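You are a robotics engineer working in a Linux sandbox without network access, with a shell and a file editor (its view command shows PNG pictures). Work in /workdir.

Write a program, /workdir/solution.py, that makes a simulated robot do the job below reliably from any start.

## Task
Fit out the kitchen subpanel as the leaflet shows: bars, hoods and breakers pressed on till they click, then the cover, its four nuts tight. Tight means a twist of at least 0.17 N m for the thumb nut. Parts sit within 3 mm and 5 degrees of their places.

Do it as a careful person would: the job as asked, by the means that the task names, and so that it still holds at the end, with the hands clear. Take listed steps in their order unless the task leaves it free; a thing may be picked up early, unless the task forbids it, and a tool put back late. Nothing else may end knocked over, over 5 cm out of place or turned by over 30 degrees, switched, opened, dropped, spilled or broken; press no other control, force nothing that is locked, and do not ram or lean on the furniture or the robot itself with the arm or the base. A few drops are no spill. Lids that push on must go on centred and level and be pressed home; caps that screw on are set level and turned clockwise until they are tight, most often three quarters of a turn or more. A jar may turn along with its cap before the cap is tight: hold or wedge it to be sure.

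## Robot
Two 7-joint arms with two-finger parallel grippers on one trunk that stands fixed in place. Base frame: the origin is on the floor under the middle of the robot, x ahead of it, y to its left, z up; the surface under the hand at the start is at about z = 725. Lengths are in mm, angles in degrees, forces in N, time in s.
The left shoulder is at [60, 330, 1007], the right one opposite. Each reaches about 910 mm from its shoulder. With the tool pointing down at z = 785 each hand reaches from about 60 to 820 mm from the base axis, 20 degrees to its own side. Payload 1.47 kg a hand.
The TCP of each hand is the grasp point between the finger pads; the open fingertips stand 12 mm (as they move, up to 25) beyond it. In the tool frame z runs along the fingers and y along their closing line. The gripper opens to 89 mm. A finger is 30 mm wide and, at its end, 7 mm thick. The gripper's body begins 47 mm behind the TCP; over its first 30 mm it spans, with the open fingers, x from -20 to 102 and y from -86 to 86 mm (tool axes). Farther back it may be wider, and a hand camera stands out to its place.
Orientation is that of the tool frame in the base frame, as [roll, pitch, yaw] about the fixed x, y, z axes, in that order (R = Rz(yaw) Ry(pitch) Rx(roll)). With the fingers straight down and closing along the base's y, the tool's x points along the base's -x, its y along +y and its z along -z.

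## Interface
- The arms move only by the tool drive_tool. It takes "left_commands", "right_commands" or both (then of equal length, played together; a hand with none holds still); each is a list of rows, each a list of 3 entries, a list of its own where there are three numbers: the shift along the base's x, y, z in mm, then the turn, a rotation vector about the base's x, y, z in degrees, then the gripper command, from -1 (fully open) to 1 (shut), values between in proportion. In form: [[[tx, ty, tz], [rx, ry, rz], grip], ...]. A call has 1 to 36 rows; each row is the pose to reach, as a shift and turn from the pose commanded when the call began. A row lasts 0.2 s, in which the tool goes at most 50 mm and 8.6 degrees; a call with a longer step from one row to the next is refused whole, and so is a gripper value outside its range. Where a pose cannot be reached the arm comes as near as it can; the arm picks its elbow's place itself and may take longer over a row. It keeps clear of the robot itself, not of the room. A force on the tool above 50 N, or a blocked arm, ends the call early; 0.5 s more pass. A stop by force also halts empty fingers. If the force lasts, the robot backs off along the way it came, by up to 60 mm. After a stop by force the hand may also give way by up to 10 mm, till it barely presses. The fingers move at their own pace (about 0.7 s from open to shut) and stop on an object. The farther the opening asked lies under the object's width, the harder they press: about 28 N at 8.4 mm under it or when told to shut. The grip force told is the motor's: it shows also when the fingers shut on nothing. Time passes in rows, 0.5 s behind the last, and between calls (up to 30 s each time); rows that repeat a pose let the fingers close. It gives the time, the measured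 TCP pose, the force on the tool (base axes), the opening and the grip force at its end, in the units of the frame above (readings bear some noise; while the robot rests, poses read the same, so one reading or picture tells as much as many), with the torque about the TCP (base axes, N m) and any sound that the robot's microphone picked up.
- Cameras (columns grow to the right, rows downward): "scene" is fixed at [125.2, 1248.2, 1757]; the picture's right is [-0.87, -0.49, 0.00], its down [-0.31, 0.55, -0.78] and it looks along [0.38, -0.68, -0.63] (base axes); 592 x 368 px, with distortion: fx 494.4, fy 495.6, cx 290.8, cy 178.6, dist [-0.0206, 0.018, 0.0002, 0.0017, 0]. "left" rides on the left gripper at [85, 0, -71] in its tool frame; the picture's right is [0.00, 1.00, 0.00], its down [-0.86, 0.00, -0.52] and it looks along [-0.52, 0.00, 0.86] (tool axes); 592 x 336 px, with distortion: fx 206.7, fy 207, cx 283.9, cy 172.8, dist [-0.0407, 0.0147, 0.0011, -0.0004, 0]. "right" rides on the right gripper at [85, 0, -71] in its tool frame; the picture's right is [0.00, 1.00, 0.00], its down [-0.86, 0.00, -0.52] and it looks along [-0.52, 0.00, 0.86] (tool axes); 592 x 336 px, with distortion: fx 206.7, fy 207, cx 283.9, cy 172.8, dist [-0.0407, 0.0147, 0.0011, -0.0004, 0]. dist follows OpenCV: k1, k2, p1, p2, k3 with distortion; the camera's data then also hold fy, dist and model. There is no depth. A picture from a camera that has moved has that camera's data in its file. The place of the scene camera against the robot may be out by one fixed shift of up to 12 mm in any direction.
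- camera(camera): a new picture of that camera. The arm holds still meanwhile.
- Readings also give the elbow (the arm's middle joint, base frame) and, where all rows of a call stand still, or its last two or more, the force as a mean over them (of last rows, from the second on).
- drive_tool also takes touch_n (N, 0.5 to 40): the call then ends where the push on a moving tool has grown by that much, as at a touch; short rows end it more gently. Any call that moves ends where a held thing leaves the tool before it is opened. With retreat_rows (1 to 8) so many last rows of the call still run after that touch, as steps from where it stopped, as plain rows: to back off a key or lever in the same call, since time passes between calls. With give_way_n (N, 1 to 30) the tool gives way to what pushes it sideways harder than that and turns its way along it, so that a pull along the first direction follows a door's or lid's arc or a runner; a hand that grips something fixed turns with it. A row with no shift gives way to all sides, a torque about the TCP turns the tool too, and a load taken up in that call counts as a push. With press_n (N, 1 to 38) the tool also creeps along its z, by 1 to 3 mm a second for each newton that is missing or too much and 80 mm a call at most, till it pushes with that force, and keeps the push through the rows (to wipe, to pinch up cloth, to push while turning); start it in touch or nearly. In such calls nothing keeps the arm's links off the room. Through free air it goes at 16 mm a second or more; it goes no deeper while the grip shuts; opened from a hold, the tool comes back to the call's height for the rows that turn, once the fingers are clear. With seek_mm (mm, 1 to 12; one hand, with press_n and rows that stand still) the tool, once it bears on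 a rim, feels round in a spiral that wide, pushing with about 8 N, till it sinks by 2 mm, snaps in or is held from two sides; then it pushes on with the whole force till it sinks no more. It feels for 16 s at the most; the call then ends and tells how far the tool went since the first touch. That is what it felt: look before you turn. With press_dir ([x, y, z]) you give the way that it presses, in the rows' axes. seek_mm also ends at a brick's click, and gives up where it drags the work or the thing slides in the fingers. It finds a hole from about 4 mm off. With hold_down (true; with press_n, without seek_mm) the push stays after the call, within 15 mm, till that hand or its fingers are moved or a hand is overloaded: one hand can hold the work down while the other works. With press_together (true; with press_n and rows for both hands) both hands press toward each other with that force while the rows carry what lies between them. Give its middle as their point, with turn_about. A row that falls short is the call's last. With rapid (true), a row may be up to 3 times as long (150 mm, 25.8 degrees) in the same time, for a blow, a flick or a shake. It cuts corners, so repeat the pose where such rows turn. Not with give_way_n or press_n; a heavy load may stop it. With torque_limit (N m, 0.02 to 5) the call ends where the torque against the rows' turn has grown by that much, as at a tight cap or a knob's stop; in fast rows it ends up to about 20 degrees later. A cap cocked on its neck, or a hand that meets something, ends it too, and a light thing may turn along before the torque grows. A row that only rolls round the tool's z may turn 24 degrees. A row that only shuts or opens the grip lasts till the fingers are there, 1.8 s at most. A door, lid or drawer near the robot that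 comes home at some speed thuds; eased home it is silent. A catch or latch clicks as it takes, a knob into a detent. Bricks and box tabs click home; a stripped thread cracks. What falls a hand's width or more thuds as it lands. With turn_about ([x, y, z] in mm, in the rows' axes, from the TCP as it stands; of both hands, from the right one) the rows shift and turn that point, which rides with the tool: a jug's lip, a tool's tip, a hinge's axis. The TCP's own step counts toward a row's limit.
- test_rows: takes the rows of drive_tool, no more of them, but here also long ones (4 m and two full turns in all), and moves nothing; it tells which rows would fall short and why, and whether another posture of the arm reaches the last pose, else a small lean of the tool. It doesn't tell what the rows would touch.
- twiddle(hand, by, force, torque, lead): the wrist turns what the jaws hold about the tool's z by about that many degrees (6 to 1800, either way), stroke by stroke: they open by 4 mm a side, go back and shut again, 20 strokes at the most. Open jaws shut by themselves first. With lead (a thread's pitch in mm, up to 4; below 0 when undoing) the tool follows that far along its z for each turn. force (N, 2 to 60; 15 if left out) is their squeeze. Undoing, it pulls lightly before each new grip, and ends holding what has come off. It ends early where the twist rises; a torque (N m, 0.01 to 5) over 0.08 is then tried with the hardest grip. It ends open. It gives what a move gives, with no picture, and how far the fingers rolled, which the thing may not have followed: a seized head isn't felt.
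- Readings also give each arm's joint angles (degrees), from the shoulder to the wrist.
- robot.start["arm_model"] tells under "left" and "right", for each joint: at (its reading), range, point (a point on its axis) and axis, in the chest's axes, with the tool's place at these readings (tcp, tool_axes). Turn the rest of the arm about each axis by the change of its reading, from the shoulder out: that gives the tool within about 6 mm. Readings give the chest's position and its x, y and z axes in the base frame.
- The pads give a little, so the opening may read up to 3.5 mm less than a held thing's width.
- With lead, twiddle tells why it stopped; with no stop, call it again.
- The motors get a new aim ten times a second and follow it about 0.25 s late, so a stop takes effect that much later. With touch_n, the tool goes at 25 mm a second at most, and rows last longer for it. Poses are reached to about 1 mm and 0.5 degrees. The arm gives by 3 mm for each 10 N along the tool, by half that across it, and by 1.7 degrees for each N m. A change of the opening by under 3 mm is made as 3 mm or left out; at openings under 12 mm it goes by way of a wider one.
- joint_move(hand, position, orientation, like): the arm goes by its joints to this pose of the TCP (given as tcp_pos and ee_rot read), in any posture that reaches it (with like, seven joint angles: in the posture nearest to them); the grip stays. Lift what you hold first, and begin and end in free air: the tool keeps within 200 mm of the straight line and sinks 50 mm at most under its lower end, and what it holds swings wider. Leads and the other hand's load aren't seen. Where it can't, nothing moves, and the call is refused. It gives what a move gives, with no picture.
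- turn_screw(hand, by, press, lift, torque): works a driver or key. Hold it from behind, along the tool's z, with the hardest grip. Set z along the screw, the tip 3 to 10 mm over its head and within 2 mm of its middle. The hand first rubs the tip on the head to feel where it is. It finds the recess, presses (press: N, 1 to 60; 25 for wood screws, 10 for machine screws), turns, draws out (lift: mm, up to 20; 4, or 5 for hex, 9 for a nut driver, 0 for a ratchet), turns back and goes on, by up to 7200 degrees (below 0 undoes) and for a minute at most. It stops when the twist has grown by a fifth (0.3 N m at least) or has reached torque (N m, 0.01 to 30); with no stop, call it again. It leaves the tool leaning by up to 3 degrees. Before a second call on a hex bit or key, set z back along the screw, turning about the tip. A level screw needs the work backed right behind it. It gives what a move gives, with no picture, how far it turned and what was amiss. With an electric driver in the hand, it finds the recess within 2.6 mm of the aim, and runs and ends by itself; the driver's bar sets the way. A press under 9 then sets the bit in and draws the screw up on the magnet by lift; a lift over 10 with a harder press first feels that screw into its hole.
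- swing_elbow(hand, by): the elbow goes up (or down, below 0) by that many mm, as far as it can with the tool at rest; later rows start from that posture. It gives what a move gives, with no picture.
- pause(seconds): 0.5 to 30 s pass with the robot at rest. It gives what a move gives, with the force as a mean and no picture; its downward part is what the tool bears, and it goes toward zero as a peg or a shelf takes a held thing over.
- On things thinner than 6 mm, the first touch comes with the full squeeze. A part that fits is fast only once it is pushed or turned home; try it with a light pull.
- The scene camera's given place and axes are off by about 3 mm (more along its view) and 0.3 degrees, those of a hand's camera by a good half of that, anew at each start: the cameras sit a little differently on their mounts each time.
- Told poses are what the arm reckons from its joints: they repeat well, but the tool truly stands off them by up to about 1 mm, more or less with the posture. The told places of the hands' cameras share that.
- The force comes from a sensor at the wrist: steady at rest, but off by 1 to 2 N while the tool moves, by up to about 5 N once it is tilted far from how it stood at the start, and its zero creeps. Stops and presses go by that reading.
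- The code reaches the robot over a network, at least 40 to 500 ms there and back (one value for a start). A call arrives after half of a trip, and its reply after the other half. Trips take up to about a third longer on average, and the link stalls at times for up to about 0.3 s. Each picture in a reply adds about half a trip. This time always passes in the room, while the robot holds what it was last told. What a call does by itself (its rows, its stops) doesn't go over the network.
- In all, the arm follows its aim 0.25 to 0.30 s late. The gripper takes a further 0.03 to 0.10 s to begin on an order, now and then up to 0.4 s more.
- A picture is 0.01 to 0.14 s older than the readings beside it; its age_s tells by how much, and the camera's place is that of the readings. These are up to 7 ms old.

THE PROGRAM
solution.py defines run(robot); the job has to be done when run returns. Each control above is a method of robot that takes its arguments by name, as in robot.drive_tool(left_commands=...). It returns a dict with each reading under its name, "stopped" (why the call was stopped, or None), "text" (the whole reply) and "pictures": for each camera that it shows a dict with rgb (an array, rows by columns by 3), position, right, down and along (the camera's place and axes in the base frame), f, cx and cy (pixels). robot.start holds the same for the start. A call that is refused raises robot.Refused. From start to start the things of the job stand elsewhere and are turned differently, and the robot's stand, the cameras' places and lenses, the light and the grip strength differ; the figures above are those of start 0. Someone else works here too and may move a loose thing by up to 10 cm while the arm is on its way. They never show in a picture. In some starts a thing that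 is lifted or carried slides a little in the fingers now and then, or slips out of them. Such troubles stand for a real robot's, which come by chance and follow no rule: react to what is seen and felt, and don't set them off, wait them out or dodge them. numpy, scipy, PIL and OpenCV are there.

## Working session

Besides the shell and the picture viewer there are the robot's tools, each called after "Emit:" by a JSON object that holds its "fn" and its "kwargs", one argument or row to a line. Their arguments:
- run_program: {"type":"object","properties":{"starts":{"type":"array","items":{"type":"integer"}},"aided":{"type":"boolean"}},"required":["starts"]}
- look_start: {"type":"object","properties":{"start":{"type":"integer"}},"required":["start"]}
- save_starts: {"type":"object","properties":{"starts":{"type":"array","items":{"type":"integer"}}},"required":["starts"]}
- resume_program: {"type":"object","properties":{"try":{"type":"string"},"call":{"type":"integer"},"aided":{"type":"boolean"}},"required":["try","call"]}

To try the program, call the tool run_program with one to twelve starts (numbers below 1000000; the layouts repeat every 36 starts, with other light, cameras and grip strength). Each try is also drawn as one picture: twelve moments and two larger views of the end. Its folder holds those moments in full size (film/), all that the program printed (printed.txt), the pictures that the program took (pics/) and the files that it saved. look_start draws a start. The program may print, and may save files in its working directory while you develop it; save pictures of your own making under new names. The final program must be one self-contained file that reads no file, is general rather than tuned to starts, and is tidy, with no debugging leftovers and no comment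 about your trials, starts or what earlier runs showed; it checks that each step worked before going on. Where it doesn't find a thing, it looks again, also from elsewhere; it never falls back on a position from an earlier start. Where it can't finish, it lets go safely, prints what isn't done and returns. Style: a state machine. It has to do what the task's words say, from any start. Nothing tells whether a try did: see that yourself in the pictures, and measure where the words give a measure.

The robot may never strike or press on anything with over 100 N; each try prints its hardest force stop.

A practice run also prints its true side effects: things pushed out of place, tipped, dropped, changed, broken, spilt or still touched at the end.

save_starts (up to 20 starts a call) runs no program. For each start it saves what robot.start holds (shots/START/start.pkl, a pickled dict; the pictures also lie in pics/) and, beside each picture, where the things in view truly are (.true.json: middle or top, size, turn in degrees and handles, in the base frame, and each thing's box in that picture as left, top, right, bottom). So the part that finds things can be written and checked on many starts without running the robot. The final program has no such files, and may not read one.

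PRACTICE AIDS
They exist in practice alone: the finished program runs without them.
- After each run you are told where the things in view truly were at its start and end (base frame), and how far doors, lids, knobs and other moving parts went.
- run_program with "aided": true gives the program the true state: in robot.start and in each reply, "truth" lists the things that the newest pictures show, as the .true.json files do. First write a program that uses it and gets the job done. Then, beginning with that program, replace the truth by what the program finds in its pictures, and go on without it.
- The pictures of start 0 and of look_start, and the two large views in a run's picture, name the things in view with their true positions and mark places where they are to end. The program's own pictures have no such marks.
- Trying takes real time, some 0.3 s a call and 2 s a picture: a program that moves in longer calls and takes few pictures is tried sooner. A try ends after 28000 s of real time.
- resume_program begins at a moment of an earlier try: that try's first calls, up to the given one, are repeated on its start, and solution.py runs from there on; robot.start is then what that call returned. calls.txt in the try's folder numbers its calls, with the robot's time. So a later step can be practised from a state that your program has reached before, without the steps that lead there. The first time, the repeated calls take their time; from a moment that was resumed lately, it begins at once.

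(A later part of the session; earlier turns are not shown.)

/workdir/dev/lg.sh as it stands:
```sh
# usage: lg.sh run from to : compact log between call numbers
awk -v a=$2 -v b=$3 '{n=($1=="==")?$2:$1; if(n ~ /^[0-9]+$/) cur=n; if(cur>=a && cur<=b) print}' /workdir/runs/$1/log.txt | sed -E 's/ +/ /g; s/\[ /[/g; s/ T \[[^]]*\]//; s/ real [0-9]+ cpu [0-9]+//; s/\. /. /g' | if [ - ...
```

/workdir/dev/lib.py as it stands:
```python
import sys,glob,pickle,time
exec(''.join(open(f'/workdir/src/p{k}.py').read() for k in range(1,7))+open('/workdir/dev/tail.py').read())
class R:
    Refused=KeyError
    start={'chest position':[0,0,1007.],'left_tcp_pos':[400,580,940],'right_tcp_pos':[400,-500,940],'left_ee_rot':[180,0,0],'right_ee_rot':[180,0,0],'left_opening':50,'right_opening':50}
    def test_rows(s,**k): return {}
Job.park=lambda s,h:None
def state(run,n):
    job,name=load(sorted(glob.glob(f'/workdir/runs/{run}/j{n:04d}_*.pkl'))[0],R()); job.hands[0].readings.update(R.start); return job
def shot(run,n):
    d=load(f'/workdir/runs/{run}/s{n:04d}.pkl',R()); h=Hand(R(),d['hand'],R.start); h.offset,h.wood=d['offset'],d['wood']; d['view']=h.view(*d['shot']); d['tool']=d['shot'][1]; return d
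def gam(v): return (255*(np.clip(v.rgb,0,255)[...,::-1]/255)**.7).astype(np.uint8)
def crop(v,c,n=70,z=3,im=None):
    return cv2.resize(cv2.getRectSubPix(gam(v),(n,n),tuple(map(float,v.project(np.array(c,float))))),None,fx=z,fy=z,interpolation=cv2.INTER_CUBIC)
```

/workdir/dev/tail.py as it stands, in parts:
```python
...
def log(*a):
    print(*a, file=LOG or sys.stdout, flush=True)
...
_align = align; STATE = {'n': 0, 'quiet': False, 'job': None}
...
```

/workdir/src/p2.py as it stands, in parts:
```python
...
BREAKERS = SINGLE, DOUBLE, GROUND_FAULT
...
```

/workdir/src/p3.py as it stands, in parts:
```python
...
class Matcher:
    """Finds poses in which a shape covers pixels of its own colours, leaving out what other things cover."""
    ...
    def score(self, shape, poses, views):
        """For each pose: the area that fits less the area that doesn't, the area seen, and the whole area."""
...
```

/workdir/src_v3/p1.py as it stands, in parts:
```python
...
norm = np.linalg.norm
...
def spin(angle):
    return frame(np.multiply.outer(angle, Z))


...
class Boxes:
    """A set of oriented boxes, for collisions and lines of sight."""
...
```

View /workdir/start0/pics/000_scene.png

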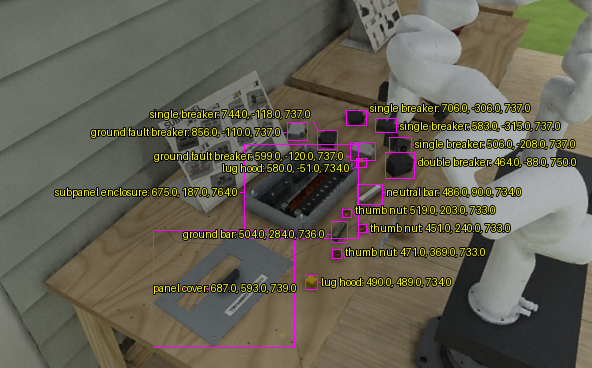

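```bash
cd /workdir; cat dev/tail.py; cat dev/stuck.py; cat dev/nuts.py
```

```text
# ================= development only
import pickle, sys, os, time, traceback
np.set_printoptions(precision=1, suppress=True, linewidth=200)
LOG = None
def log(*a):
    print(*a, file=LOG or sys.stdout, flush=True)
class Proxy:
    def __init__(s, robot, n=0): s._r, s.n, s.start, s.Refused, s.last = robot, n, robot.start, robot.Refused, robot.start
    def __getattr__(s, name):
        def f(**kw):
            s.n += 1
            try: r = getattr(s._r, name)(**kw)
            except s.Refused as e: log(s.n, 'REFUSED', name, e); raise
            if name == 'test_rows':
                if 'every row' not in r['text']: log(s.n, 'test', r['text'][:260].replace('\n', ' | '))
                return r
            s.last = r
            if name == 'camera': return r
            h = kw.get('hand') or ('left' if 'left_commands' in kw else 'right'); rows = kw.get(h + '_commands', [])
            opt = {k: v for k, v in kw.items() if not k.endswith('commands') and k not in ('hand', 'press_dir', 'like', 'position', 'orientation')}
            extra = [l for l in r['text'].split('\n') if not l.startswith(('left', 'right', 'chest', 't:'))]
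            log(f"{s.n} t{r['t']:.0f} {h[0]} {name[:5]}{len(rows)}", opt or '', np.array(r[h + '_tcp_pos']), 'F', np.array(r[h + '_contact_force']), 'T', r[h + '_ft_torque'], 'o', r[h + '_opening'], 'q', [int(q) for q in r[h + '_joint angles']], ' | '.join(extra))
            return r
        return f
def _named(): return {k: v for k, v in globals().items() if isinstance(v, (type, Shape)) and (isinstance(v, Shape) or v.__module__ == Job.__module__)}
def dump(obj, path):
    ids = {id(v): k for k, v in _named().items()}
    class P(pickle.Pickler):
        def persistent_id(s, o): return 'ROBOT' if isinstance(o, Proxy) else 'REF' if isinstance(o, type) and o.__name__ == 'Refused' else ids.get(id(o))
    with open(path, 'wb') as f: P(f).dump(obj)
def load(path, robot=None):
    class U(pickle.Unpickler):
        def persistent_load(s, k): return robot if k == 'ROBOT' else getattr(robot, 'Refused', KeyError) if k == 'REF' else globals()[k]
    return U(open(path, 'rb')).load()
_align = align; STATE = {'n': 0, 'quiet': False, 'job': None}
TRUE = {'enclosure': 'subpanel enclosure', 'cover': 'panel cover', 'hood': 'lug hood', 'nut': 'thumb nut'}
def overlay(view, model, pose, blockers, Zm=2):
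    im = cv2.resize((255 * (np.clip(view.rgb, 0, 255)[..., ::-1] / 255) ** .7).astype(np.uint8), None, fx=Zm, fy=Zm, interpolation=cv2.INTER_CUBIC)
    P = apply(pose, model.edges[0]); P = P[view.shows(P)]
    if len(P): P = P[~(blockers + view.hands + model.cores.at(pose)).hide(view.eye, P)]
    for q in view.project(P): cv2.circle(im, tuple(np.round((q * Zm + (Zm - 1) / 2) * 16).astype(int)), 10, (0, 255, 0), -1, cv2.LINE_AA, 4)
    return im
def align(model, pose, views, blockers, spread, axes=np.eye(3), tries=None):
    new, met = _align(model, pose, views, blockers, spread, axes, tries)
    job = STATE['job']
    if job and tries is not None and isinstance(model, Shape) and len(views) == 1:
        robot = job.hands[0].robot; STATE['n'] += 1; c = apply(new, model.middle)
        th = [t for t in robot.last.get('truth') or [] if t['name'] == TRUE.get(model.name, model.name)]
        e = min([c - t['centre'] for t in th], key=norm) if th else ''
        name = f"a{robot.n:04d}_{model.name.split()[0]}"
        log('   align', name, f'met {met:.2f}', 'moved', (c - apply(pose, model.middle)) @ axes, turn_of(new @ inverse(pose)) @ axes, 'err', e if len(e) == 0 or model.name == 'enclosure' else e @ axes, f'yaw {heading(new[:3, 0]):.2f}', (lambda t: (t['yaw'], t['tilt']))(min(th, key=lambda t: norm(c - t['centre']))) if th else '')
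        cv2.imwrite(name + '.jpg', overlay(views[0], model, new, blockers))
    return new, met
_find_stray = find_stray
def find_stray(shape, backdrops, obstacles):
    merit, pose = _find_stray(shape, backdrops, obstacles); job = STATE['job']
    if job and pose is not None:
        c = apply(pose, shape.middle); robot = job.hands[0].robot
        th = [t for t in robot.last.get('truth') or [] if t['name'] == TRUE.get(shape.name, shape.name)]
        log('   stray', shape.name, f'merit {merit:.2f}', c, 'err', min([c - t['centre'] for t in th], key=norm) if th else '')
        v = min((b.view for b in backdrops), key=lambda v: norm(v.project(c) - (296, 130)))
        cv2.imwrite(f'f{robot.n:04d}_{shape.name.split()[0]}.jpg', overlay(v, shape, pose, Boxes()))
    return merit, pose
_shoot = Hand.shoot
def shoot(self):
    r = _shoot(self)
    if STATE['job']: dump(dict(shot=r, hand=self.name, offset=self.offset, wood=self.wood, truth=self.robot.last.get('truth'), things=[(t.shape.name, t.pose) for t in STATE['job'].things], steps=STATE['job'].steps), f's{self.robot.n:04d}.pkl')
    return r
Hand.shoot = shoot
def describe(p):
    d = lambda T: f"{T[:3, 3]} tilt {tilt_of(T):.0f}"
    s = f"PLAN {p.thing.shape.name} {p.hand.name} cost {p.cost:.1f} w{p.grasp.width:.0f} at {d(p.pose @ p.grasp.pose)} up {p.pose[2, :3]} -> "
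    if p.site is not None: s += f"HO {p.site[:3, 3]} g2 {p.second.pose[:3, 3]} "
    return s + f"{p.seat} {d(p.goal @ (p.second or p.grasp).pose)} up {p.goal[2, :3]}"
def run(robot):
    global LOG
    LOG = open('log.txt', 'w'); robot = Proxy(robot)
    if RESUME:
        robot.n = int(RESUME.split('j')[-1][:4]); job, name = load(RESUME, robot); state = getattr(job, name)
        job.hands[0].readings.update({k: v for k, v in robot.start.items()})
    else:
        job = Job(robot); state = job.survey
    STATE['job'] = job; t0 = time.time()
    import io, contextlib
    if 'experiment' in globals(): state = experiment(job, state)
    while state:
        if state.__name__ in STOP(job): break
        for k in ('pictures', 'truth', 'arm_model'): job.hands[0].readings.pop(k, None)
        job.panel.shape.__dict__.pop('skin', None) if job.panel.shape is not ENCLOSURE and False else None
        dump((job, state.__name__), f'j{robot.n:04d}_{state.__name__}.pkl')
        log(f'== {robot.n} {state.__name__} real {time.time() - t0:.0f} cpu {time.process_time():.0f}')
        out = io.StringIO()
        try:
            with contextlib.redirect_stdout(out): nxt = job.step(state)
        except Exception:
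            log(traceback.format_exc()); print(traceback.format_exc()[-700:]); break
        if out.getvalue(): log('!!', out.getvalue().strip()); print(robot.n, out.getvalue().strip()[:150])
        if state == job.choose and nxt in (job.pick, job.fish): log(describe(job.plan))
        if state == job.search: log('strays', [(t.shape.name, (inverse(job.panel.pose) @ t.pose @ shift(t.shape.middle))[:3, 3], t.middle, t.pose[2, :3]) for t in job.loose if t.astray], 'missing', len(job.missing))
        if state == job.survey: log([(t.shape.name[:8], None if t.pose is None else t.middle.round().tolist()) for t in job.things], [h.offset for h in job.hands])
        state = nxt
    print('left:', sum(map(len, job.steps)), 't', robot.last.get('t'), 'real', round(time.time() - t0))
"""Runs the dry run up to a stuck point and keeps the job there."""
exec(open('/workdir/dev/sim.py').read().split("if __name__")[0])
def advance(job,p):
    if p.seat:
        job.loose.remove(p.thing); job.panel.shape=job.panel.shape.joined(p.thing.shape,p.seat); job.steps[0].remove((p.thing.shape,p.seat)); job.steps=[x for x in job.steps if x]; job.plans=0
    else: p.thing.pose=p.goal
def stuck(s):
    job=Job(R()); layout(s,job); c=boxes_of([job.panel,*job.loose]).corners().reshape(-1,3)[:,:2]; job.area=np.array([c.min(0),c.max(0)])
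    while job.steps:
        try: job.choose()
        except Setback: return job
        if not job.plan.grasp.width: return job
        advance(job,job.plan)
def plot(job,extra=Boxes(),k=0.7):
    im=np.full((int(700*k),int(1300*k),3),255,np.uint8); px=lambda P:np.c_[(850-P[:,1])*k,(1050-P[:,0])*k].round().astype(np.int32)
    for B,col in [(boxes_of([t]),(0,0,0)) for t in job.things]+[(extra,(0,0,255))]:
        for c in B.corners(): cv2.polylines(im,[cv2.convexHull(px(c))],True,col,1)
    for h in job.hands: cv2.circle(im,tuple(px(h.shoulder[None])[0]),int(700*k),(255,0,0),1)
    return im
import re,glob,sys
for f in sorted(sum([glob.glob(f'/workdir/runs/{r}_start*/log.txt') for r in sys.argv[1:]],[])):
    L=open(f).read().split('\n'); i=0
    for i,l in enumerate(L):
        if l.startswith('PLAN nut') and '65.5)' in l:
            z0=float(re.findall(r'\[([^\]]*)\]',l)[2].split()[2]); out=[f.split('/')[3][:3]+'_'+f.split('start')[1].split('/')[0],l.split()[2][0]]; st=''; dz=0;dx=0;xy=None
            for m in L[i+1:]:
                if m.startswith('PLAN'): break
                if m.startswith('=='): st=m.split()[2]; 
                if m.startswith('==') and st=='insert': out.append(m.split()[1])
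                g=re.findall(r'\[([^\]]*)\]',m)
                if m.startswith('   align') and '_nut' in m and 'a' and (st=='insert' or dx is None):
                    v=list(map(float,g[0].split())); dz+=v[2]; out.append(f"m{m.split()[3][1:]}")
                if st=='insert' and re.match(r'\d+ t',m) and ('touch_n' in m or 'press_n' in m):
                    p=list(map(float,g[0].split())); F=list(map(float,g[1].split()))
                    if p[2]<z0+16: out.append(f"{'T' if 'touch_n' in m else 'S' if 'seek' in m else 'P'}{'*' if 'changed' in m else ''}{p[2]-z0-dz:.1f}/F{F[2]:.0f}"+(f"({g[-1]})" if 'seek' in m else '')); xy=p
                if st=='screw' and 'twidd' in m:
                    p=list(map(float,g[0].split())); out.append('r'+m.split('rolled: ')[1].split('.')[0]); last=p
                if m.startswith('!!') and 'Setback' in m: out.append(m[14:50]); break
            if xy: out.append(f'dz {dz:.1f} off {last[0]-xy[0]:.1f},{last[1]-xy[1]:.1f} endz {last[2]:.1f}')
            print(*out)
```

```bash
cd /workdir; for r in runs/021_*; do echo $r; grep -E "^(!!|Setback|Not done|The subpanel)" $r/log.txt $r/printed.txt | cut -d: -f2- | cut -c1-200 | sort -u | head -20; done
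```

```text
runs/021_start100
!! Setback in put_down: something lies where the nut was to go
!! The subpanel is fitted out.
runs/021_start101
!! Not done: single breaker, cover, nut, nut, nut, nut
!! Setback in choose: no way to go on with the single breaker
!! Setback in hand_over: stopped in row 6 (right hand): the held thing left the tool; the commanded pose is now the measured one
runs/021_start102
!! Setback in hand_over: stopped in row 5 (right hand): the held thing left the tool; the commanded pose is now the measured one
!! Setback in insert: stopped in row 4 (left hand): the held thing left the tool; the commanded pose is now the measured one
!! Setback in insert: stopped in row 8 (left hand): the held thing left the tool; the commanded pose is now the measured one
!! Setback in pick: the fingers missed the ground bar
!! Setback in put_down: stopped in row 14 (left hand): the held thing left the tool; the commanded pose is now the measured one
!! Setback in screw: the nut isn't tight after 520 degrees: the grip shut on nothing
!! Setback in screw: the nut isn't tight after 731 degrees: it turns too hard, or the strokes slip, at about 0.13 N m
!! The subpanel is fitted out.
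runs/021_start103
!! Setback in insert: the single breaker doesn't go into its seat
!! Setback in push: the single breaker doesn't click
!! Setback in screw: the nut isn't tight after 0 degrees: the jaws are shut, and hold nothing
!! The subpanel is fitted out.
runs/021_start104
!! The subpanel is fitted out.
runs/021_start105
!! Setback in hand_over: stopped in row 5 (right hand): the held thing left the tool; the commanded pose is now the measured one
!! The subpanel is fitted out.
runs/021_start106
!! Setback in drag: the fingertips missed the ground bar
!! Setback in fish: the fallen ground bar doesn't come out
!! Setback in hand_over: stopped in row 5 (right hand): the held thing left the tool; the commanded pose is now the measured one
!! Setback in hand_over: stopped in row 6 (right hand): the held thing left the tool; the commanded pose is now the measured one
!! Setback in hand_over: stopped in row 8 (right hand): the held thing left the tool; the commanded pose is now the measured one
!! Setback in insert: the ground bar slipped out
!! The subpanel is fitted out.
runs/021_start107
!! The subpanel is fitted out.
```

```bash
cd /workdir; for r in runs/021_* runs/01[5-9]_* runs/020_*; do [ -f $r/log.txt ] && echo $r snaps $(grep -o "snap" $r/log.txt | wc -l) pops $(grep -o "pop" $r/log.txt | wc -l) click $(grep -o "a click" $r/log.txt | wc -l) thud $(grep -o thud $r/log.txt | wc -l) $(tail -1 $r/printed.txt); done; grep -h -o "heard.*" runs/0[12]*/log.txt | sed -E 's/[0-9.]+/N/g' | sort | uniq -c | sort -rn | head -20
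```

```text
runs/021_start100 snaps 11 pops 0 click 0 thud 0 left: 0 t 1789.9 real 1995
runs/021_start101 snaps 10 pops 0 click 0 thud 0 left: 6 t 1204.4 real 1101
runs/021_start102 snaps 11 pops 0 click 0 thud 2 left: 0 t 2740.5 real 2887
runs/021_start103 snaps 11 pops 1 click 0 thud 0 left: 0 t 2028.3 real 2291
runs/021_start104 snaps 11 pops 0 click 0 thud 0 left: 0 t 1527.0 real 1676
runs/021_start105 snaps 11 pops 0 click 0 thud 0 left: 0 t 1588.8 real 1794
runs/021_start106 snaps 13 pops 2 click 0 thud 1 left: 0 t 2389.0 real 2716
runs/021_start107 snaps 11 pops 0 click 0 thud 0 left: 0 t 1613.8 real 1805
runs/015_start0 snaps 3 pops 0 click 0 thud 0 left: 13 t 1281.2 real 1685
runs/015_start13 snaps 1 pops 0 click 0 thud 0 left: 15 t 426.0 real 499
runs/015_start16 snaps 1 pops 0 click 0 thud 0 left: 15 t 393.3 real 460
runs/015_start7 snaps 11 pops 0 click 0 thud 2 left: 0 t 1839.1 real 2536
runs/016_start1 snaps 0 pops 0 click 0 thud 0 left: 16 t None real 193
runs/016_start2 snaps 0 pops 0 click 0 thud 0 left: 16 t None real 178
runs/017_start1 snaps 0 pops 0 click 0 thud 0 left: 16 t None real 442
runs/017_start3 snaps 0 pops 0 click 0 thud 0 left: 16 t None real 291
runs/018_start0 snaps 11 pops 0 click 0 thud 0 left: 0 t 1652.0 real 2217
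runs/018_start13 snaps 11 pops 0 click 0 thud 0 left: 0 t 1892.7 real 2422
runs/018_start16 snaps 11 pops 0 click 0 thud 1 left: 0 t 1799.2 real 2358
runs/018_start20 snaps 6 pops 0 click 0 thud 0 left: 10 t 949.9 real 1097
runs/019_start1 snaps 2 pops 2 click 0 thud 3 left: 1 t 577.6 real 668
runs/019_start11 snaps 0 pops 0 click 0 thud 0 left: 0 t 154.3 real 186
runs/019_start21 snaps 1 pops 0 click 0 thud 0 left: 0 t 349.6 real 456
runs/019_start22 snaps 0 pops 2 click 0 thud 0 left: 1 t None real 372
runs/019_start4 snaps 0 pops 0 click 0 thud 0 left: 0 t 233.1 real 323
runs/019_start6 snaps 1 pops 0 click 0 thud 0 left: 0 t 232.4 real 328
runs/019_start8 snaps 1 pops 0 click 0 thud 0 left: 0 t 238.6 real 334
runs/019_start9 snaps 1 pops 0 click 0 thud 0 left: 0 t 324.8 real 437
runs/020_start12 snaps 0 pops 0 click 0 thud 0 left: 3 t 3595.7 real 3416
runs/020_start14 snaps 0 pops 0 click 0 thud 0 left: 3 t 2859.1 real 2906
runs/020_start15 snaps 1 pops 0 click 0 thud 0 left: 2 t 2377.5 real 2185
runs/020_start17 snaps 3 pops 0 click 0 thud 0 left: 0 t 1003.5 real 920
    155 heard: snap
      7 heard: thud
      5 heard: thud | stopped in row N (left hand): the held thing left the tool; the commanded pose is now the measured one
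      2 heard: thud | stopped in row N (right hand): the held thing left the tool; the commanded pose is now the measured one
      2 heard: snap, pop
      2 heard: snap | stopped in row N (left hand): the held thing left the tool; the commanded pose is now the measured one
      1 heard: thud, thud
      1 heard: snap | stopped in row N (right hand): it sank and bears again, or is held from two sides; the commanded pose is now the measured one
      1 heard: snap | stopped in row N (left hand): the force on the tool changed by as much as was asked; the commanded pose now lies on the row's line, as far along as the tool got
      1 heard: snap | stopped in row N (left hand): it sank and bears again, or is held from two sides; the commanded pose is now the measured one
      1 heard: pop | stopped in row N (left hand): it sank and bears again, or is held from two sides; the commanded pose is now the measured one
      1 heard: pop
```

```bash
cd /workdir; grep -h -A3 "left the tool" runs/021_*/log.txt | grep -v "^==" | grep -v '^!!' | sed -E 's/ T \[[^]]*\]//; s/ q \[[^]]*\]//' | cut -c1-200 | head -50; grep -n "pop" runs/021_*/log.txt | cut -c1-260
```

```text
361 t746 l drive5 {'press_n': 22, 'give_way_n': 1} [594.6 -13.8 809.5] F [-0.8  0.8  1.1] o 54.1 heard: snap | stopped in row 3 (left hand): the held thing left the tool; the commanded pose is now the
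362 t748 l drive4 {'press_n': 1.5, 'give_way_n': 1} [594.8 -13.8 809.5] F [-0.7  0.4  1.2] o 54.1 
363 t749 l drive3  [594.9 -13.9 842.3] F [ 0.2  0.2 -0.7] o 54.1 
--
545 t1562 r drive22 {'touch_n': 4.0} [527.9 285.4 805.3] F [ 0.2 -0.1  0.3] o 0.0 stopped in row 11 (right hand): the held thing left the tool; the commanded pose is now the measured one
546 t1563 r drive1  [528.  285.5 805.5] F [ 0.  -0.2  0.6] o 36.0 
--
277 t564 r drive25  [536.  -88.  847.3] F [-0.8  0.5 -0.2] o 0.0 stopped in row 6 (right hand): the held thing left the tool; the commanded pose is now the measured one
278 t566 r drive1  [536.2 -88.2 847.2] F [-0.9 -0.2 -0.3] o 88.4 
--
335 t678 l drive4 {'press_n': 1.5, 'give_way_n': 1} [616.7  75.  809.7] F [ 0.2 -0.6  0.2] o 54.3 stopped in row 3 (left hand): the held thing left the tool; the commanded pose is now the measured one
336 t679 l drive3  [616.6  74.5 843.8] F [-0.1 -0.5 -0.1] o 54.3 
--
142 t261 l drive13  [534.2 430.  844.2] F [-0.3  0.2  0.5] o 0.0 stopped in row 4 (left hand): the held thing left the tool; the commanded pose is now the measured one
143 t262 l drive1  [534.1 430.  844.4] F [-0.2  0.1  0.4] o 34.7 
144 t263 l drive1  [534.1 430.  845.3] F [-0.1  0.2  0.3] o 34.7 
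--
234 t425 l drive15  [500.9 293.1 851. ] F [-0.7  0.3  0.1] o 0.0 heard: thud | stopped in row 14 (left hand): the held thing left the tool; the commanded pose is now the measured one
235 t426 l drive1  [500.5 292.6 851. ] F [-0.6  0.   0.4] o 30.8 
--
482 t881 l drive4 {'press_n': 1.5, 'give_way_n': 1} [645.7 209.4 810. ] F [-0.5  0.8  1.1] o 55.2 stopped in row 3 (left hand): the held thing left the tool; the commanded pose is now the measured one
483 t882 l drive3  [646.1 209.  843.2] F [-0.4  0.9  0.4] o 55.2 
--
493 t901 r drive28  [ 533.7 -254.7  842.7] F [0.9 0.2 0.5] o 0.0 stopped in row 5 (right hand): the held thing left the tool; the commanded pose is now the measured one
494 t902 r drive1  [ 533.7 -254.9  842.8] F [0.8 0.  0.6] o 87.6 
--
539 t985 l drive17  [568.9 -43.7 898. ] F [-0.4  1.1  0.9] o 0.0 heard: thud | stopped in row 8 (left hand): the held thing left the tool; the commanded pose is now the measured one
540 t987 l drive1  [569.3 -44.  897.9] F [-0.5  0.8  1.2] o 55.9 
--
639 t1168 l drive20  [646.9 594.  840.5] F [-0.7  1.3  0.1] o 0.0 stopped in row 4 (left hand): the held thing left the tool; the commanded pose is now the measured one
640 t1169 l drive1  [647.3 594.  840.2] F [-0.7  1.5  0.8] o 26.0 
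641 t1170 l drive1  [647.1 593.8 846.4] F [-0.6  1.3  0.9] o 26.0 
--
373 t705 l drive4 {'press_n': 1.5, 'give_way_n': 1} [644.9 154.2 817.6] F [1.7 0.2 0.3] o 54.8 stopped in row 4 (left hand): the held thing left the tool; the commanded pose is now the measured one
374 t706 l drive3  [644.8 153.6 850.2] F [ 0.4  0.5 -0.2] o 54.4 
--
482 t901 l drive2 {'press_n': 4.300000000000001, 'give_way_n': 1} [639.1 152.3 808.7] F [ 0.2  0.1 -0.2] o 53.6 stopped in row 2 (left hand): the held thing left the tool; the commanded pose is now th
483 t902 l drive4 {'press_n': 1.5, 'give_way_n': 1} [639.3 152.  808.6] F [1.  0.  2.5] o 53.6 
484 t904 l drive3  [638.4 152.2 842.1] F [ 0.4 -0.2 -0.2] o 53.6 
--
289 t610 l drive5 {'press_n': 30, 'give_way_n': 1} [621.3 272.5 809.6] F [ 0.9 -0.4  0.6] o 53.9 heard: snap | stopped in row 4 (left hand): the held thing left the tool; the commanded pose is now the
290 t612 l drive4 {'press_n': 1.5, 'give_way_n': 1} [621.5 272.6 810. ] F [-0.7 -0.2  2.5] o 53.9 
291 t613 l drive3  [621.2 272.7 842.6] F [ 0.3 -0.6  0. ] o 53.9 
--
284 t513 r drive29  [ 468.8 -202.6  844. ] F [0.4 0.1 0.1] o 0.0 stopped in row 5 (right hand): the held thing left the tool; the commanded pose is now the measured one
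285 t515 r drive1  [ 468.7 -202.7  843.8] F [ 0.   0.  -0.1] o 88.9 
--
345 t616 l drive4 {'press_n': 1.5, 'give_way_n': 1} [630.9 126.8 809.3] F [-0.8 -1.4  0.8] o 55.2 stopped in row 3 (left hand): the held thing left the tool; the commanded pose is now the measured one
346 t618 l drive3  [631.4 126.9 844.3] F [-0.1 -1.6  0.6] o 55.2 
--
runs/021_start103/log.txt:314:265 t500 l drive5 {'press_n': 10, 'seek_mm': 4} [640.2 174.2 825.2] F [-0.5  0.   1.1] T [0.0, 0.0, 0.01] o 44.0 q [-11, 38, 32, 93, -22, 54, -63] the left tool went since the first touch: [0.2, 1.0, 0.0] | heard: pop | stopped in
runs/021_start106/log.txt:791:802 t1534 l drive5 {'press_n': 22, 'give_way_n': 1} [641.3  86.9 812.4] F [-2.2  0.2 18.5] T [0.18, -0.25, 0.02] o 44.0 q [28, 40, -7, 84, 5, 54, -64] heard: snap, pop
runs/021_start106/log.txt:832:836 t1598 l drive5 {'press_n': 22, 'give_way_n': 1} [643.6  61.8 811.7] F [-2.4  1.4 19. ] T [0.07, 0.13, -0.04] o 44.0 q [7, 46, 25, 79, -22, 59, -47] heard: snap, pop
```

```bash
cd /workdir; bash dev/lg.sh 021_start103 250 345 "" 220 | cut -c1-220
```

```text
250 t463 l drive4 [556.1 173.2 935.4] F [0.5 1.4 -1.4] o 56.4 
 align a0251_single met 0.67 moved [-0.4 -2.2 -1.7] [0.1 -1.7 0. ] err yaw 60.34 
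252 t466 l drive13 {T4.0} [532.9 136. 891.7] F [0.6 1.4 -1.1] o 56.4 
253 t468 l drive1 [532.9 136.9 892. ] F [0.6 1.5 -1.2] o 44.0 
254 t469 r drive1 [509.1 91.5 862.9] F [0.8 1.6 0.5] o 88.4 
 align a0255_single met 0.55 moved [-1. 0.7 0.1] [0. -0. 0.] err yaw 60.58 
256 t471 r drive6 [470.3 24.2 941.4] F [0.4 1.2 0.5] o 88.4 
== 256 insert
257 t474 r drive15 [400.6 -500.3 939.4] F [0.2 0.5 -0.1] o 88.4 
258 t478 r joint0 [399.8 -500. 939.8] F [0.1 0.4 -0.1] o 88.4 
259 t483 l drive23 [639.7 172.5 892.7] F [0.1 -0.1 -1.2] o 44.0 
 align a0260_single met 0.54 moved [-0.4 0.4 -0.5] [0. -1.2 0. ] err yaw -91.61 
 align a0260_enclosure met 0.73 moved [-0. -0. -0.7] [0. -0. -0.1] err yaw -91.83 
261 t486 l drive4 {T4.0} [639.4 173.7 876. ] F [0. 0. -1.3] o 44.0 
 align a0262_single met 0.51 moved [-0.1 -0.1 -0. ] [0. 0.5 0. ] err yaw -92.12 
 align a0262_enclosure met 0.73 moved [0.2 0.3 -0.4] [0. -0. -0.1] err yaw -91.92 
263 t489 l drive14 {T4.0} [640.2 173. 825.3] F [0.3 0.1 0. ] o 44.0 TOUCH13
264 t491 l drive5 {P6 G1} [640. 172.9 825.3] F [-1. 0.5 4.2] o 44.0 
265 t500 l drive5 {P10 S4} [640.2 174.2 825.2] F [-0.5 0. 1.1] o 44.0 went: [0.2, 1.0, 0.0] | heard: pop | STOP: it sank and bears again, or is held from two sides; the commanded pose is now the measured one
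266 t502 l drive4 [639.8 174.4 876. ] F [0. 0. -1.2] o 44.0 
 align a0267_single met 0.52 moved [-0.2 0.4 -1.2] [0. 0. 0.] err yaw -92.33 
 align a0267_enclosure met 0.72 moved [-0. 0.6 -0.6] [0. -0. -0.] err yaw -91.94 
268 t505 l drive15 {T4.0} [641. 173.3 825. ] F [0.6 0.2 0. ] o 44.0 TOUCH14
269 t507 l drive5 {P6 G1} [640.8 173.2 825. ] F [-0.5 0.3 4.3] o 44.0 
270 t515 l drive5 {P10 S4} [641.9 174. 824.9] F [0.6 -0.3 0.4] o 44.0 went: [1.1, 0.7, 0.0] | STOP: it sank and bears again, or is held from two sides; the commanded pose is now the measured one
271 t517 l drive3 [641.9 174.4 874.6] F [0.1 -0.3 -1.2] o 44.0 
 align a0272_single met 0.49 moved [0.2 0. -1. ] [0. 2.9 -0. ] err yaw -92.24 
 align a0272_enclosure met 0.73 moved [-0. 0.1 -0.7] [0. -0. -0.] err yaw -91.97 
273 t520 l drive15 {T4.0} [640.8 171.7 824.9] F [-0.2 -0.4 0.4] o 44.0 TOUCH14
274 t522 l drive5 {P6 G1} [640.5 171.6 824.9] F [-0.8 0.2 4.3] o 44.0 
275 t538 l drive5 {P10 S4} [639.6 168.7 824.5] F [0.8 -2.1 6.6] o 44.0 went: [-0.8, -2.9, -0.2]
276 t540 l drive3 [638. 170.6 867.8] F [0.1 -0.1 -1. ] o 44.0 
!! Setback in insert: the single breaker doesn't go into its seat
== 276 recover
277 t541 l drive2 [637.8 170.7 890. ] F [0.2 -0.2 -1.2] o 44.0 
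== 278 put_down
279 t544 l drive10 [457.3 147.9 888.9] F [0.3 0.2 -1.2] o 44.0 
280 t548 l drive22 {T4.0} [457.2 148.1 795.1] F [0.4 0.1 0.1] o 44.0 TOUCH22
281 t550 l drive1 [457.1 148.1 795.1] F [0.2 0.2 0.3] o 56.4 
282 t551 l drive3 [456.9 148.2 843.7] F [0.3 0.2 0.1] o 56.4 
== 282 choose
== 282 survey
283 t553 l joint0 [400.8 579.4 939.6] F [0.3 0. 0. ] o 56.4 
284 t554 r joint0 [399.8 -500.2 939.8] F [-0.3 0.3 -0.2] o 88.4 
285 t556 r drive6 [414.9 -329.7 945.5] F [0.7 1.1 0.6] o 88.4 
287 t558 r drive8 [665.3 -329.5 944.1] F [0.7 0.8 0.4] o 88.4 
289 t560 r drive8 [665.5 -80.1 945.9] F [1.1 0.8 0.4] o 88.4 
291 t563 r drive8 [413.9 -80.8 944.5] F [1.2 0.8 0. ] o 88.4 
293 t566 r drive12 [400.1 -499.9 940.4] F [0.1 0.7 -0.1] o 88.4 
294 t568 r joint0 [400. -499.4 939.9] F [0.5 0.4 0. ] o 88.4 
295 t570 l drive6 [414.2 660.4 945.9] F [-0.6 0.4 -0.1] o 88.8 
297 t573 l drive8 [665.1 660. 945.1] F [-0.5 0.1 -0.1] o 88.8 
299 t575 l drive8 [665.4 419.9 945. ] F [-0.2 0. 0. ] o 88.8 
301 t578 l drive8 [664.9 171.2 944.7] F [-0.5 0.2 0.1] o 88.8 
303 t582 l drive8 [415.2 169.1 944.7] F [-0.5 0.3 -0.4] o 88.8 
305 t584 l drive8 [415.2 420.3 945.5] F [-0.4 -0.2 -0.3] o 88.8 
[('enclosur', [675.0, 188.0, 766.0]), ('leaflet', [912.0, 69.0, 857.0]), ('single b', [486.0, -198.0, 737.0]), ('single b', [622.0, -247.0, 737.0]), ('single b', [634.0, -87.0, 737.0]), ('single b', [452.0, 152.0, 758.0]
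== 306 choose
307 t592 l drive6 [399.5 579.6 939.3] F [-0.1 -0.1 -0.1] o 88.8 
308 t594 l joint0 [400. 580. 939.5] F [0.2 0.2 -0.1] o 88.8 
PLAN single breaker left cost 7.5 w44 at [448. 154.5 796.4] tilt 0 up [0. 0. 1.] -> (11.199999999999989, -35, 16) [639.1 173.5 812.4] tilt 0 up [0. 0. 1.]
== 309 pick
310 t598 l drive13 [448. 155.2 833.3] F [0.4 0.1 -0.1] o 56.0 
 align a0311_single met 0.84 moved [-1.3 -0.7 -0.6] [0. -0. -0.4] err yaw 150.38 
312 t601 l drive8 {T4.0} [446.5 154.2 796.5] F [0.2 0.2 0.1] o 56.0 
313 t602 l drive1 [446.4 153.9 796.6] F [-0.4 -0.3 0.2] o 44.0 
 align a0314_single met 0.70 moved [0.8 0.2 0.4] [-0. -0.1 0. ] err yaw 150.58 
== 314 insert
315 t608 l drive22 [638.3 171.2 893.6] F [0. 0.3 -1. ] o 44.0 
 align a0316_single met 0.76 moved [0.7 0.6 1. ] [0.1 -0.1 -0. ] err yaw -92.30 
 align a0316_enclosure met 0.70 moved [0.8 0.5 -0.4] [-0. -0. -0.1] err yaw -92.08 
317 t610 l drive4 {T4.0} [639.9 172.5 877.7] F [0. 0. -1.3] o 44.0 
 align a0318_single met 0.71 moved [0.1 -0.1 0.1] [-0. -0.2 -0. ] err yaw -91.79 
 align a0318_enclosure met 0.70 moved [0.2 0. -0.7] [0. -0. 0.] err yaw -92.04 
319 t614 l drive14 {T4.0} [639.6 171.2 813.4] F [-0.2 -1. -0.1] o 44.0 TOUCH14
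== 319 press
320 t615 l drive5 {P12 G1} [639.5 170.9 813.2] F [0.3 -0.7 8.4] o 44.0 
321 t617 l drive5 {P22 G1} [639.7 170.7 813.3] F [-0.8 -0.3 18.7] o 44.0 
322 t619 l drive5 {P30 G1} [639.4 170.7 812.1] F [-1.4 0.7 26.7] o 44.0 heard: snap
323 t620 l drive2 {P17.7 G1} [639.3 170.7 812.1] F [4.4 -1.3 16.5] o 44.0 
324 t621 l drive2 {P8.7 G1} [639.3 170.7 812.1] F [4. -1.3 10.2] o 44.0 
325 t622 l drive4 {P1.5 G1} [639.4 170.7 812.1] F [1.2 -0.4 2.8] o 44.0 
== 325 leave
326 t624 l drive1 [639.3 170.8 812.1] F [0.1 0.1 0.1] o 56.4 
327 t625 l drive3 [637.4 170.5 839.8] F [0.3 0.2 -0.1] o 56.4 
== 327 choose
328 t629 l drive16 [399.3 580.2 940.6] F [0.3 0.1 -0.2] o 56.4 
PLAN single breaker right cost 17.4 w76 at [606.4 -244.6 749.6] tilt 15 up [-1. 0. 0.] -> HO [509.8 92.3 843.4] g2 [-0. 0. 75.4] (36.599999999999994, -35, 16) [639.3 153.7 816.4] tilt 0 up [0. 0. 1.]
== 330 pick
331 t633 r drive10 [606.6 -244.3 836.7] F [-0.3 0.2 -0.2] o 88.4 
 align a0332_single met 0.68 moved [-0.9 -0.5 -0.3] [0. -0. -0.1] err yaw 6.14 
333 t637 r drive19 {T4.0} [605.5 -245.6 749.8] F [-0.6 0.2 -0.3] o 88.4 
334 t639 r drive1 [605.4 -245.5 749.9] F [-0.2 0.2 -0.4] o 76.0 
 align a0335_single met 0.63 moved [-0.4 0.2 0.1] [-0. 0.3 0. ] err yaw 9.84 
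== 335 hand_over
336 t644 r drive21 [509.4 92.7 864.8] F [0.3 0.8 -1.2] o 76.0 
 align a0337_single met 0.54 moved [1. 0.3 1.2] [-0. 0.5 0.1] err yaw 59.81 
338 t647 l drive12 [571.3 200.5 1006. ] F [0.7 1. -1.2] o 56.4 
339 t649 l drive4 [551.3 164.4 950.9] F [0.4 1.1 -1.1] o 56.4 
 align a0340_single met 0.65 moved [-0.2 -1.8 -1.4] [0.1 -1. 0. ] err yaw 59.91 
341 t652 l drive13 {T4.0} [531.2 133.1 903.7] F [0.7 1.2 -1. ] o 56.4 
342 t654 l drive1 [531.1 133.1 903.8] F [0.6 1.5 -0.6] o 44.0 
343 t655 r drive1 [509.8 92.7 865. ] F [0.4 0.9 0.3] o 88.4 
 align a0344_single met 0.60 moved [0.2 0.1 0.2] [0. -0.2 0. ] err yaw 59.99 
345 t657 r drive6 [476.2 35.2 952.1] F [0.6 1. 0.1] o 88.4 
== 345 insert
```

```bash
cd /workdir; cat dev/flip.py; ls runs/021_start103 | head -30; ls runs/021_start103/s*.pkl | wc -l
```

```text
exec(open('/workdir/dev/lib.py').read())
def first_views(run):
    ns=[int(p[-8:-4]) for p in sorted(glob.glob(f'/workdir/runs/{run}/s0*.pkl'))][:10]
    ds=[load(f'/workdir/runs/{run}/s{n:04d}.pkl',R()) for n in ns]
    job=Job(R()); views=[]
    for hand in job.hands[::-1]:
        shots=[d['shot'] for d in ds if d['hand']==hand.name]
        hand.offset = np.median([OpenFingers.camera_offset(picture, tool) for picture, tool, _ in shots], 0)
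        hand.wood = np.median([np.log(rgb[0] / rgb[2]) for rgb in (hand.view(*shot).bench + 5 for shot in shots)])
        views += [hand.view(*shot) for shot in shots]
    return job,views,ds
if __name__=='__main__':
  for run in sys.argv[1:]:
    job,views,ds=first_views(run)
    detect([job.panel], [], views); detect(job.things[1:], [job.panel], views)
    out=[]
    for t in job.things:
        if t.pose is None: out.append('MISSING '+t.shape.name); continue
        if 'breaker' in t.shape.name:
            m=Matcher(views,boxes_of(o for o in job.things if o is not t)); vs=m.best_views(t.middle)
            poses=t.pose@spin([0,180]); 
            g=m.score(t.shape,poses,vs)[0]
            per=[np.subtract(*m.score(t.shape,poses,[v])[0]).round() for v in vs]
            out.append(f"{t.shape.name[0]}{t.pose[2,:3].round().astype(int).tolist()}{g[0]-g[1]:.0f}".replace(' ','').replace('[1,0,0]',' ')+ (str(per) if g[0]-g[1]<60 else ''))
    print(run,' | '.join(out),flush=True)
a0029_enclosure.jpg
a0036_enclosure.jpg
a0041_neutral.jpg
a0044_neutral.jpg
a0046_neutral.jpg
a0049_neutral.jpg
a0053_neutral.jpg
a0058_enclosure.jpg
a0058_neutral.jpg
a0060_enclosure.jpg
a0060_neutral.jpg
a0073_ground.jpg
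a0076_ground.jpg
a0078_ground.jpg
a0081_ground.jpg
a0085_ground.jpg
a0090_enclosure.jpg
a0090_ground.jpg
a0092_enclosure.jpg
a0092_ground.jpg
a0104_hood.jpg
a0107_hood.jpg
a0109_enclosure.jpg
a0109_hood.jpg
a0111_enclosure.jpg
a0111_hood.jpg
a0124_hood.jpg
a0127_hood.jpg
a0129_enclosure.jpg
a0129_hood.jpg
207
```

```bash
cd /workdir; cat > dev/flip2.py <<'EOF'
exec(open('/workdir/dev/lib.py').read())
import re
SH={s.name:s for s in BREAKERS}
for run in sys.argv[1:]:
    st=None; out=[]; plan=''
    for l in open(f'/workdir/runs/{run}/log.txt'):
        if l.startswith('PLAN'):
            plan=l
            if out: print(*out)
            out=[run[-3:],l.split()[1]] if 'breaker' in l else []
        if l.startswith('=='): st=l.split()[2]
        m=re.match(r'   align a(\d+)_(single|double|ground) met (\S+)',l)
        if m and 'breaker' in plan and st in('pick','hand_over','insert','put_down'):
            d=shot(run,int(m[1])); v=d['view']
            c=[(n,P) for n,P in d['things'] if n in SH and P is not None and plan.startswith('PLAN '+n)]
            n,P=min(c,key=lambda e:norm(e[1][:2,3]-d['tool'][:2,3])); sh=SH[n]
            P,met=_align(sh,P,[v],Boxes(),(2,2,2,1,1,1))
            g=Matcher([v],Boxes()).score(sh,P@spin([0,180]),[v])[0]
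            out.append(f"{st[0]}{g[0]-g[1]:.0f}")
    if out: print(*out)
EOF
export OMP_NUM_THREADS=1 OPENBLAS_NUM_THREADS=1; python3 dev/flip2.py 021_start10{0,1,2,3} > /tmp/a.txt & python3 dev/flip2.py 021_start10{4,5,6,7} > /tmp/b.txt; wait; cat /tmp/a.txt /tmp/b.txt
```

```text
100 ground p847 p1049 p1288
100 double p315 p49 h74 h3110 h2434 i2349 i2420
100 ground p814 p796 h1734 h1886 h831 i1543 i1481
100 ground p10 p-1 h33 h1527 h1217 i1346 i1619
100 single p1683 p1214 i1311 i1298
100 single p650 p674 h1212 h283 h1073 i1221 i1247
100 single p574 p602 h619 h1621 h1056 i1227 i1230
100 single p247 p192 h84 h1543 h1192 i1227 i1207
101 double p218 p83 h85 h3173 h2509 i2442 i2448
101 ground p182 p4 h32 h1915 h1267 i1218 i1236
101 ground p185 p3 h2 h1902 h1134 i1349 i1530
101 single p252 p197 h49 h1597 h1153 i1217 i1150
101 single p250 p158
101 single p251 p162 h8 h1561 h1317 i1188 i1184
101 single p251 p167 h118 h1550 h1190 i1232 i1243
102 double p1452 p1834 h1958 h2478 h746 i2398 i2299
102 ground p723 p845 h1453 h1759 h21 i1425 i1444
102 ground p566 p790 h747 h1862 h905 i1380 i1533
102 single p210 p61 h60 h570 h1143 i1244 i1226
102 single p213 p-9 h64 h1605 h1206 i1238 i1205
102 single p199 p60
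102 single p207 p59 h60 h1576 h1247
102 single p633 p753 h604 h1653 h993 i1229 i1273
102 single p676 p717 i757 i744
103 double p602 p655 h709 h2486 h2484 i2473 i2469
103 ground p170 p72 h69 h1704 h821 i1264 i1344
103 ground p2 p3 h2 h1630 h741 i1308 i1314
103 single p-705 p-1040 h-1237 h-1512 h0 i-1222 i-1191 i-1188 i-1182
103 single p1518 p1272 i1206 i1201
103 single p-733 p-998 h-1395 h-1623 h-812 i-1266 i-1293 i-1264
103 single
103 single p1573 p1180 i1168 i1161
103 single p215 p65 h65 h1584 h1249 i1269 i1296
103 single p916 p1178 h1406 h1559 h861 i1175 i1201
104 double p354 p-0 h-2 h3143 h2557 i2590 i2557
104 ground p-2 p70 h67 h1797 h1077 i1408 i1423
104 ground p163 p-5 h-2 h1825 h1001 i1467 i1585
104 single p1629 p1233 i1229 i1250
104 single p242 p178 h60 h1510 h1261 i1254 i1225
104 single p155 p64 h70 h1479 h1203 i1235 i1250
104 single p538 p237 h238 h1661 h1201 i1227 i1235
105 double p1451 p2362 h2779 h2961 h1031 i2435 i2312
105 ground p851 p650 h1834 h1858 h1018 i1404 i1413
105 ground p418 p327 p318
105 ground p136 p63 h67 h1862 h1042 i1613 i1628
105 single p721 p900 h1169 h1524 h57 i1256 i1301
105 single p227 p-16
105 single p224 p-10 h66 h1561 h1191 i1247 i1248
105 single p642 p722 h1233 h1634 h-0 i1232 i1235
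105 single p536 p234
105 single p393 p234 h235 h1640 h1229 i1221 i1238
106 double p494 p174 p170
106 double p354 p1 h6 h3121 h2593 i2553 i2559
106 ground p227 p31 h20 h1641 h1071 i1257 i1254
106 ground p678 p801 h1793 h1776 h1102 i1569 i1483
106 single p206 p71
106 single p212 p71
106 single p244 p190 h85 h235 h1290 i1290 i1307
106 single p251 p68 h79 h239 h1294 i1283 i1300
106 single p212 p76 h73 h1593 h1197 i1256 i1276
106 single p243 p191 h123 h1559 h1234 i1268 i1239
107 double p379 p28 h34 h3118 h2619 i2540 i2556
107 ground p121 p74 h72 h1952 h1134 i1293 i1418
107 ground p132 p75 h73 h1816 h914 i1329 i1409
107 single p212 p79 h78 h572 h1173 i1262 i1200
107 single p231 p80 h85 h1581 h1227 i1261 i1236
107 single p567 p649 h601 h1598 h1152 i1251 i1268
107 single p573 p562 h561 h1575 h1040 i1310 i1277
```

```bash
cd /workdir; cat > dev/pushes.py <<'EOF'
import re,glob,sys
for f in sorted(sum([glob.glob(f'/workdir/runs/{r}_start*/log.txt') for r in sys.argv[1:]],[])):
    L=open(f).read().split('\n'); st=None; out=[]
    for l in L:
        if l.startswith('PLAN'): plan=l.split()[1]+l.split()[2][0]
        if l.startswith('=='):
            if out: print(*out)
            st=l.split()[2]; out=[f.split('/')[3],l.split()[1],plan] if st=='push' else []
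        elif st=='push' and re.match(r'\d+ t',l):
            g=re.findall(r'\[([^\]]*)\]',l); p=list(map(float,g[0].split())); F=list(map(float,g[1].split()))
            out.append(f"{'T' if 'touch_n' in l else 'P' if 'press_n' in l else ''}{p[2]:.1f}/{F[2]:.0f}{'*' if 'snap' in l else ''}")
EOF
python3 dev/pushes.py 021 018 | cut -c1-200
```

```text
018_start0 269 singleb 828.9/0 852.9/-0 834.0/0 T810.8/1 P811.5/9 P810.5/23 P805.8/32* P810.1/25 P809.2/19 P809.6/1 P810.4/2
018_start13 321 singleb 829.0/0 854.0/-0 832.9/0 T810.1/1 P808.7/8* P809.3/2
018_start16 437 singleb 829.0/0 853.5/0 833.5/0 T810.3/1 P810.9/12 P809.2/21* P809.5/13 P809.5/1
021_start100 355 singleb 831.6/-0 856.8/-1 833.7/-0 T810.3/1 P809.4/12 P809.5/1* P809.5/1
021_start101 327 singleb 828.6/-0 854.0/0 833.3/0 T810.9/1 P811.0/10 P810.0/20* P810.3/12 P809.7/0
021_start102 474 singleb 827.9/1 853.1/1 833.3/1 T810.8/2 P810.6/12 P809.4/20* P809.8/11 P810.0/1
021_start103 356 singleb 829.8/0 855.2/0 833.3/0 T824.1/1 P822.7/11 P815.2/14 P817.0/25 P817.8/36 817.4/41 815.9/44 816.1/44 814.9/45 P815.4/36 P816.0/28 P816.4/20 P816.5/11 P817.6/0
021_start103 474 singleb 829.8/0 855.5/-0 833.2/-0 T809.6/0 P809.1/10 P807.9/22* P808.7/15 P808.7/-0 P808.6/2
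021_start104 282 singleb 828.4/0 853.2/0 834.0/-0 T810.5/1 P810.3/14 P809.9/21 P809.6/1* P810.0/2
021_start105 335 singleb 831.3/0 855.7/0 833.5/1 T810.2/1 P810.2/12 P810.0/20 P805.4/30* P808.6/21 P808.8/14 P809.3/1
021_start106 765 singleb 830.0/1 854.7/2 833.7/1 T810.4/2 P810.1/10 P809.6/21* P809.7/1 P809.5/3 P810.2/1
021_start107 288 singleb 828.1/1 853.9/0 833.5/0 T810.5/1 P809.9/9 P808.6/22* P809.9/0 P809.2/4 P809.3/1
```

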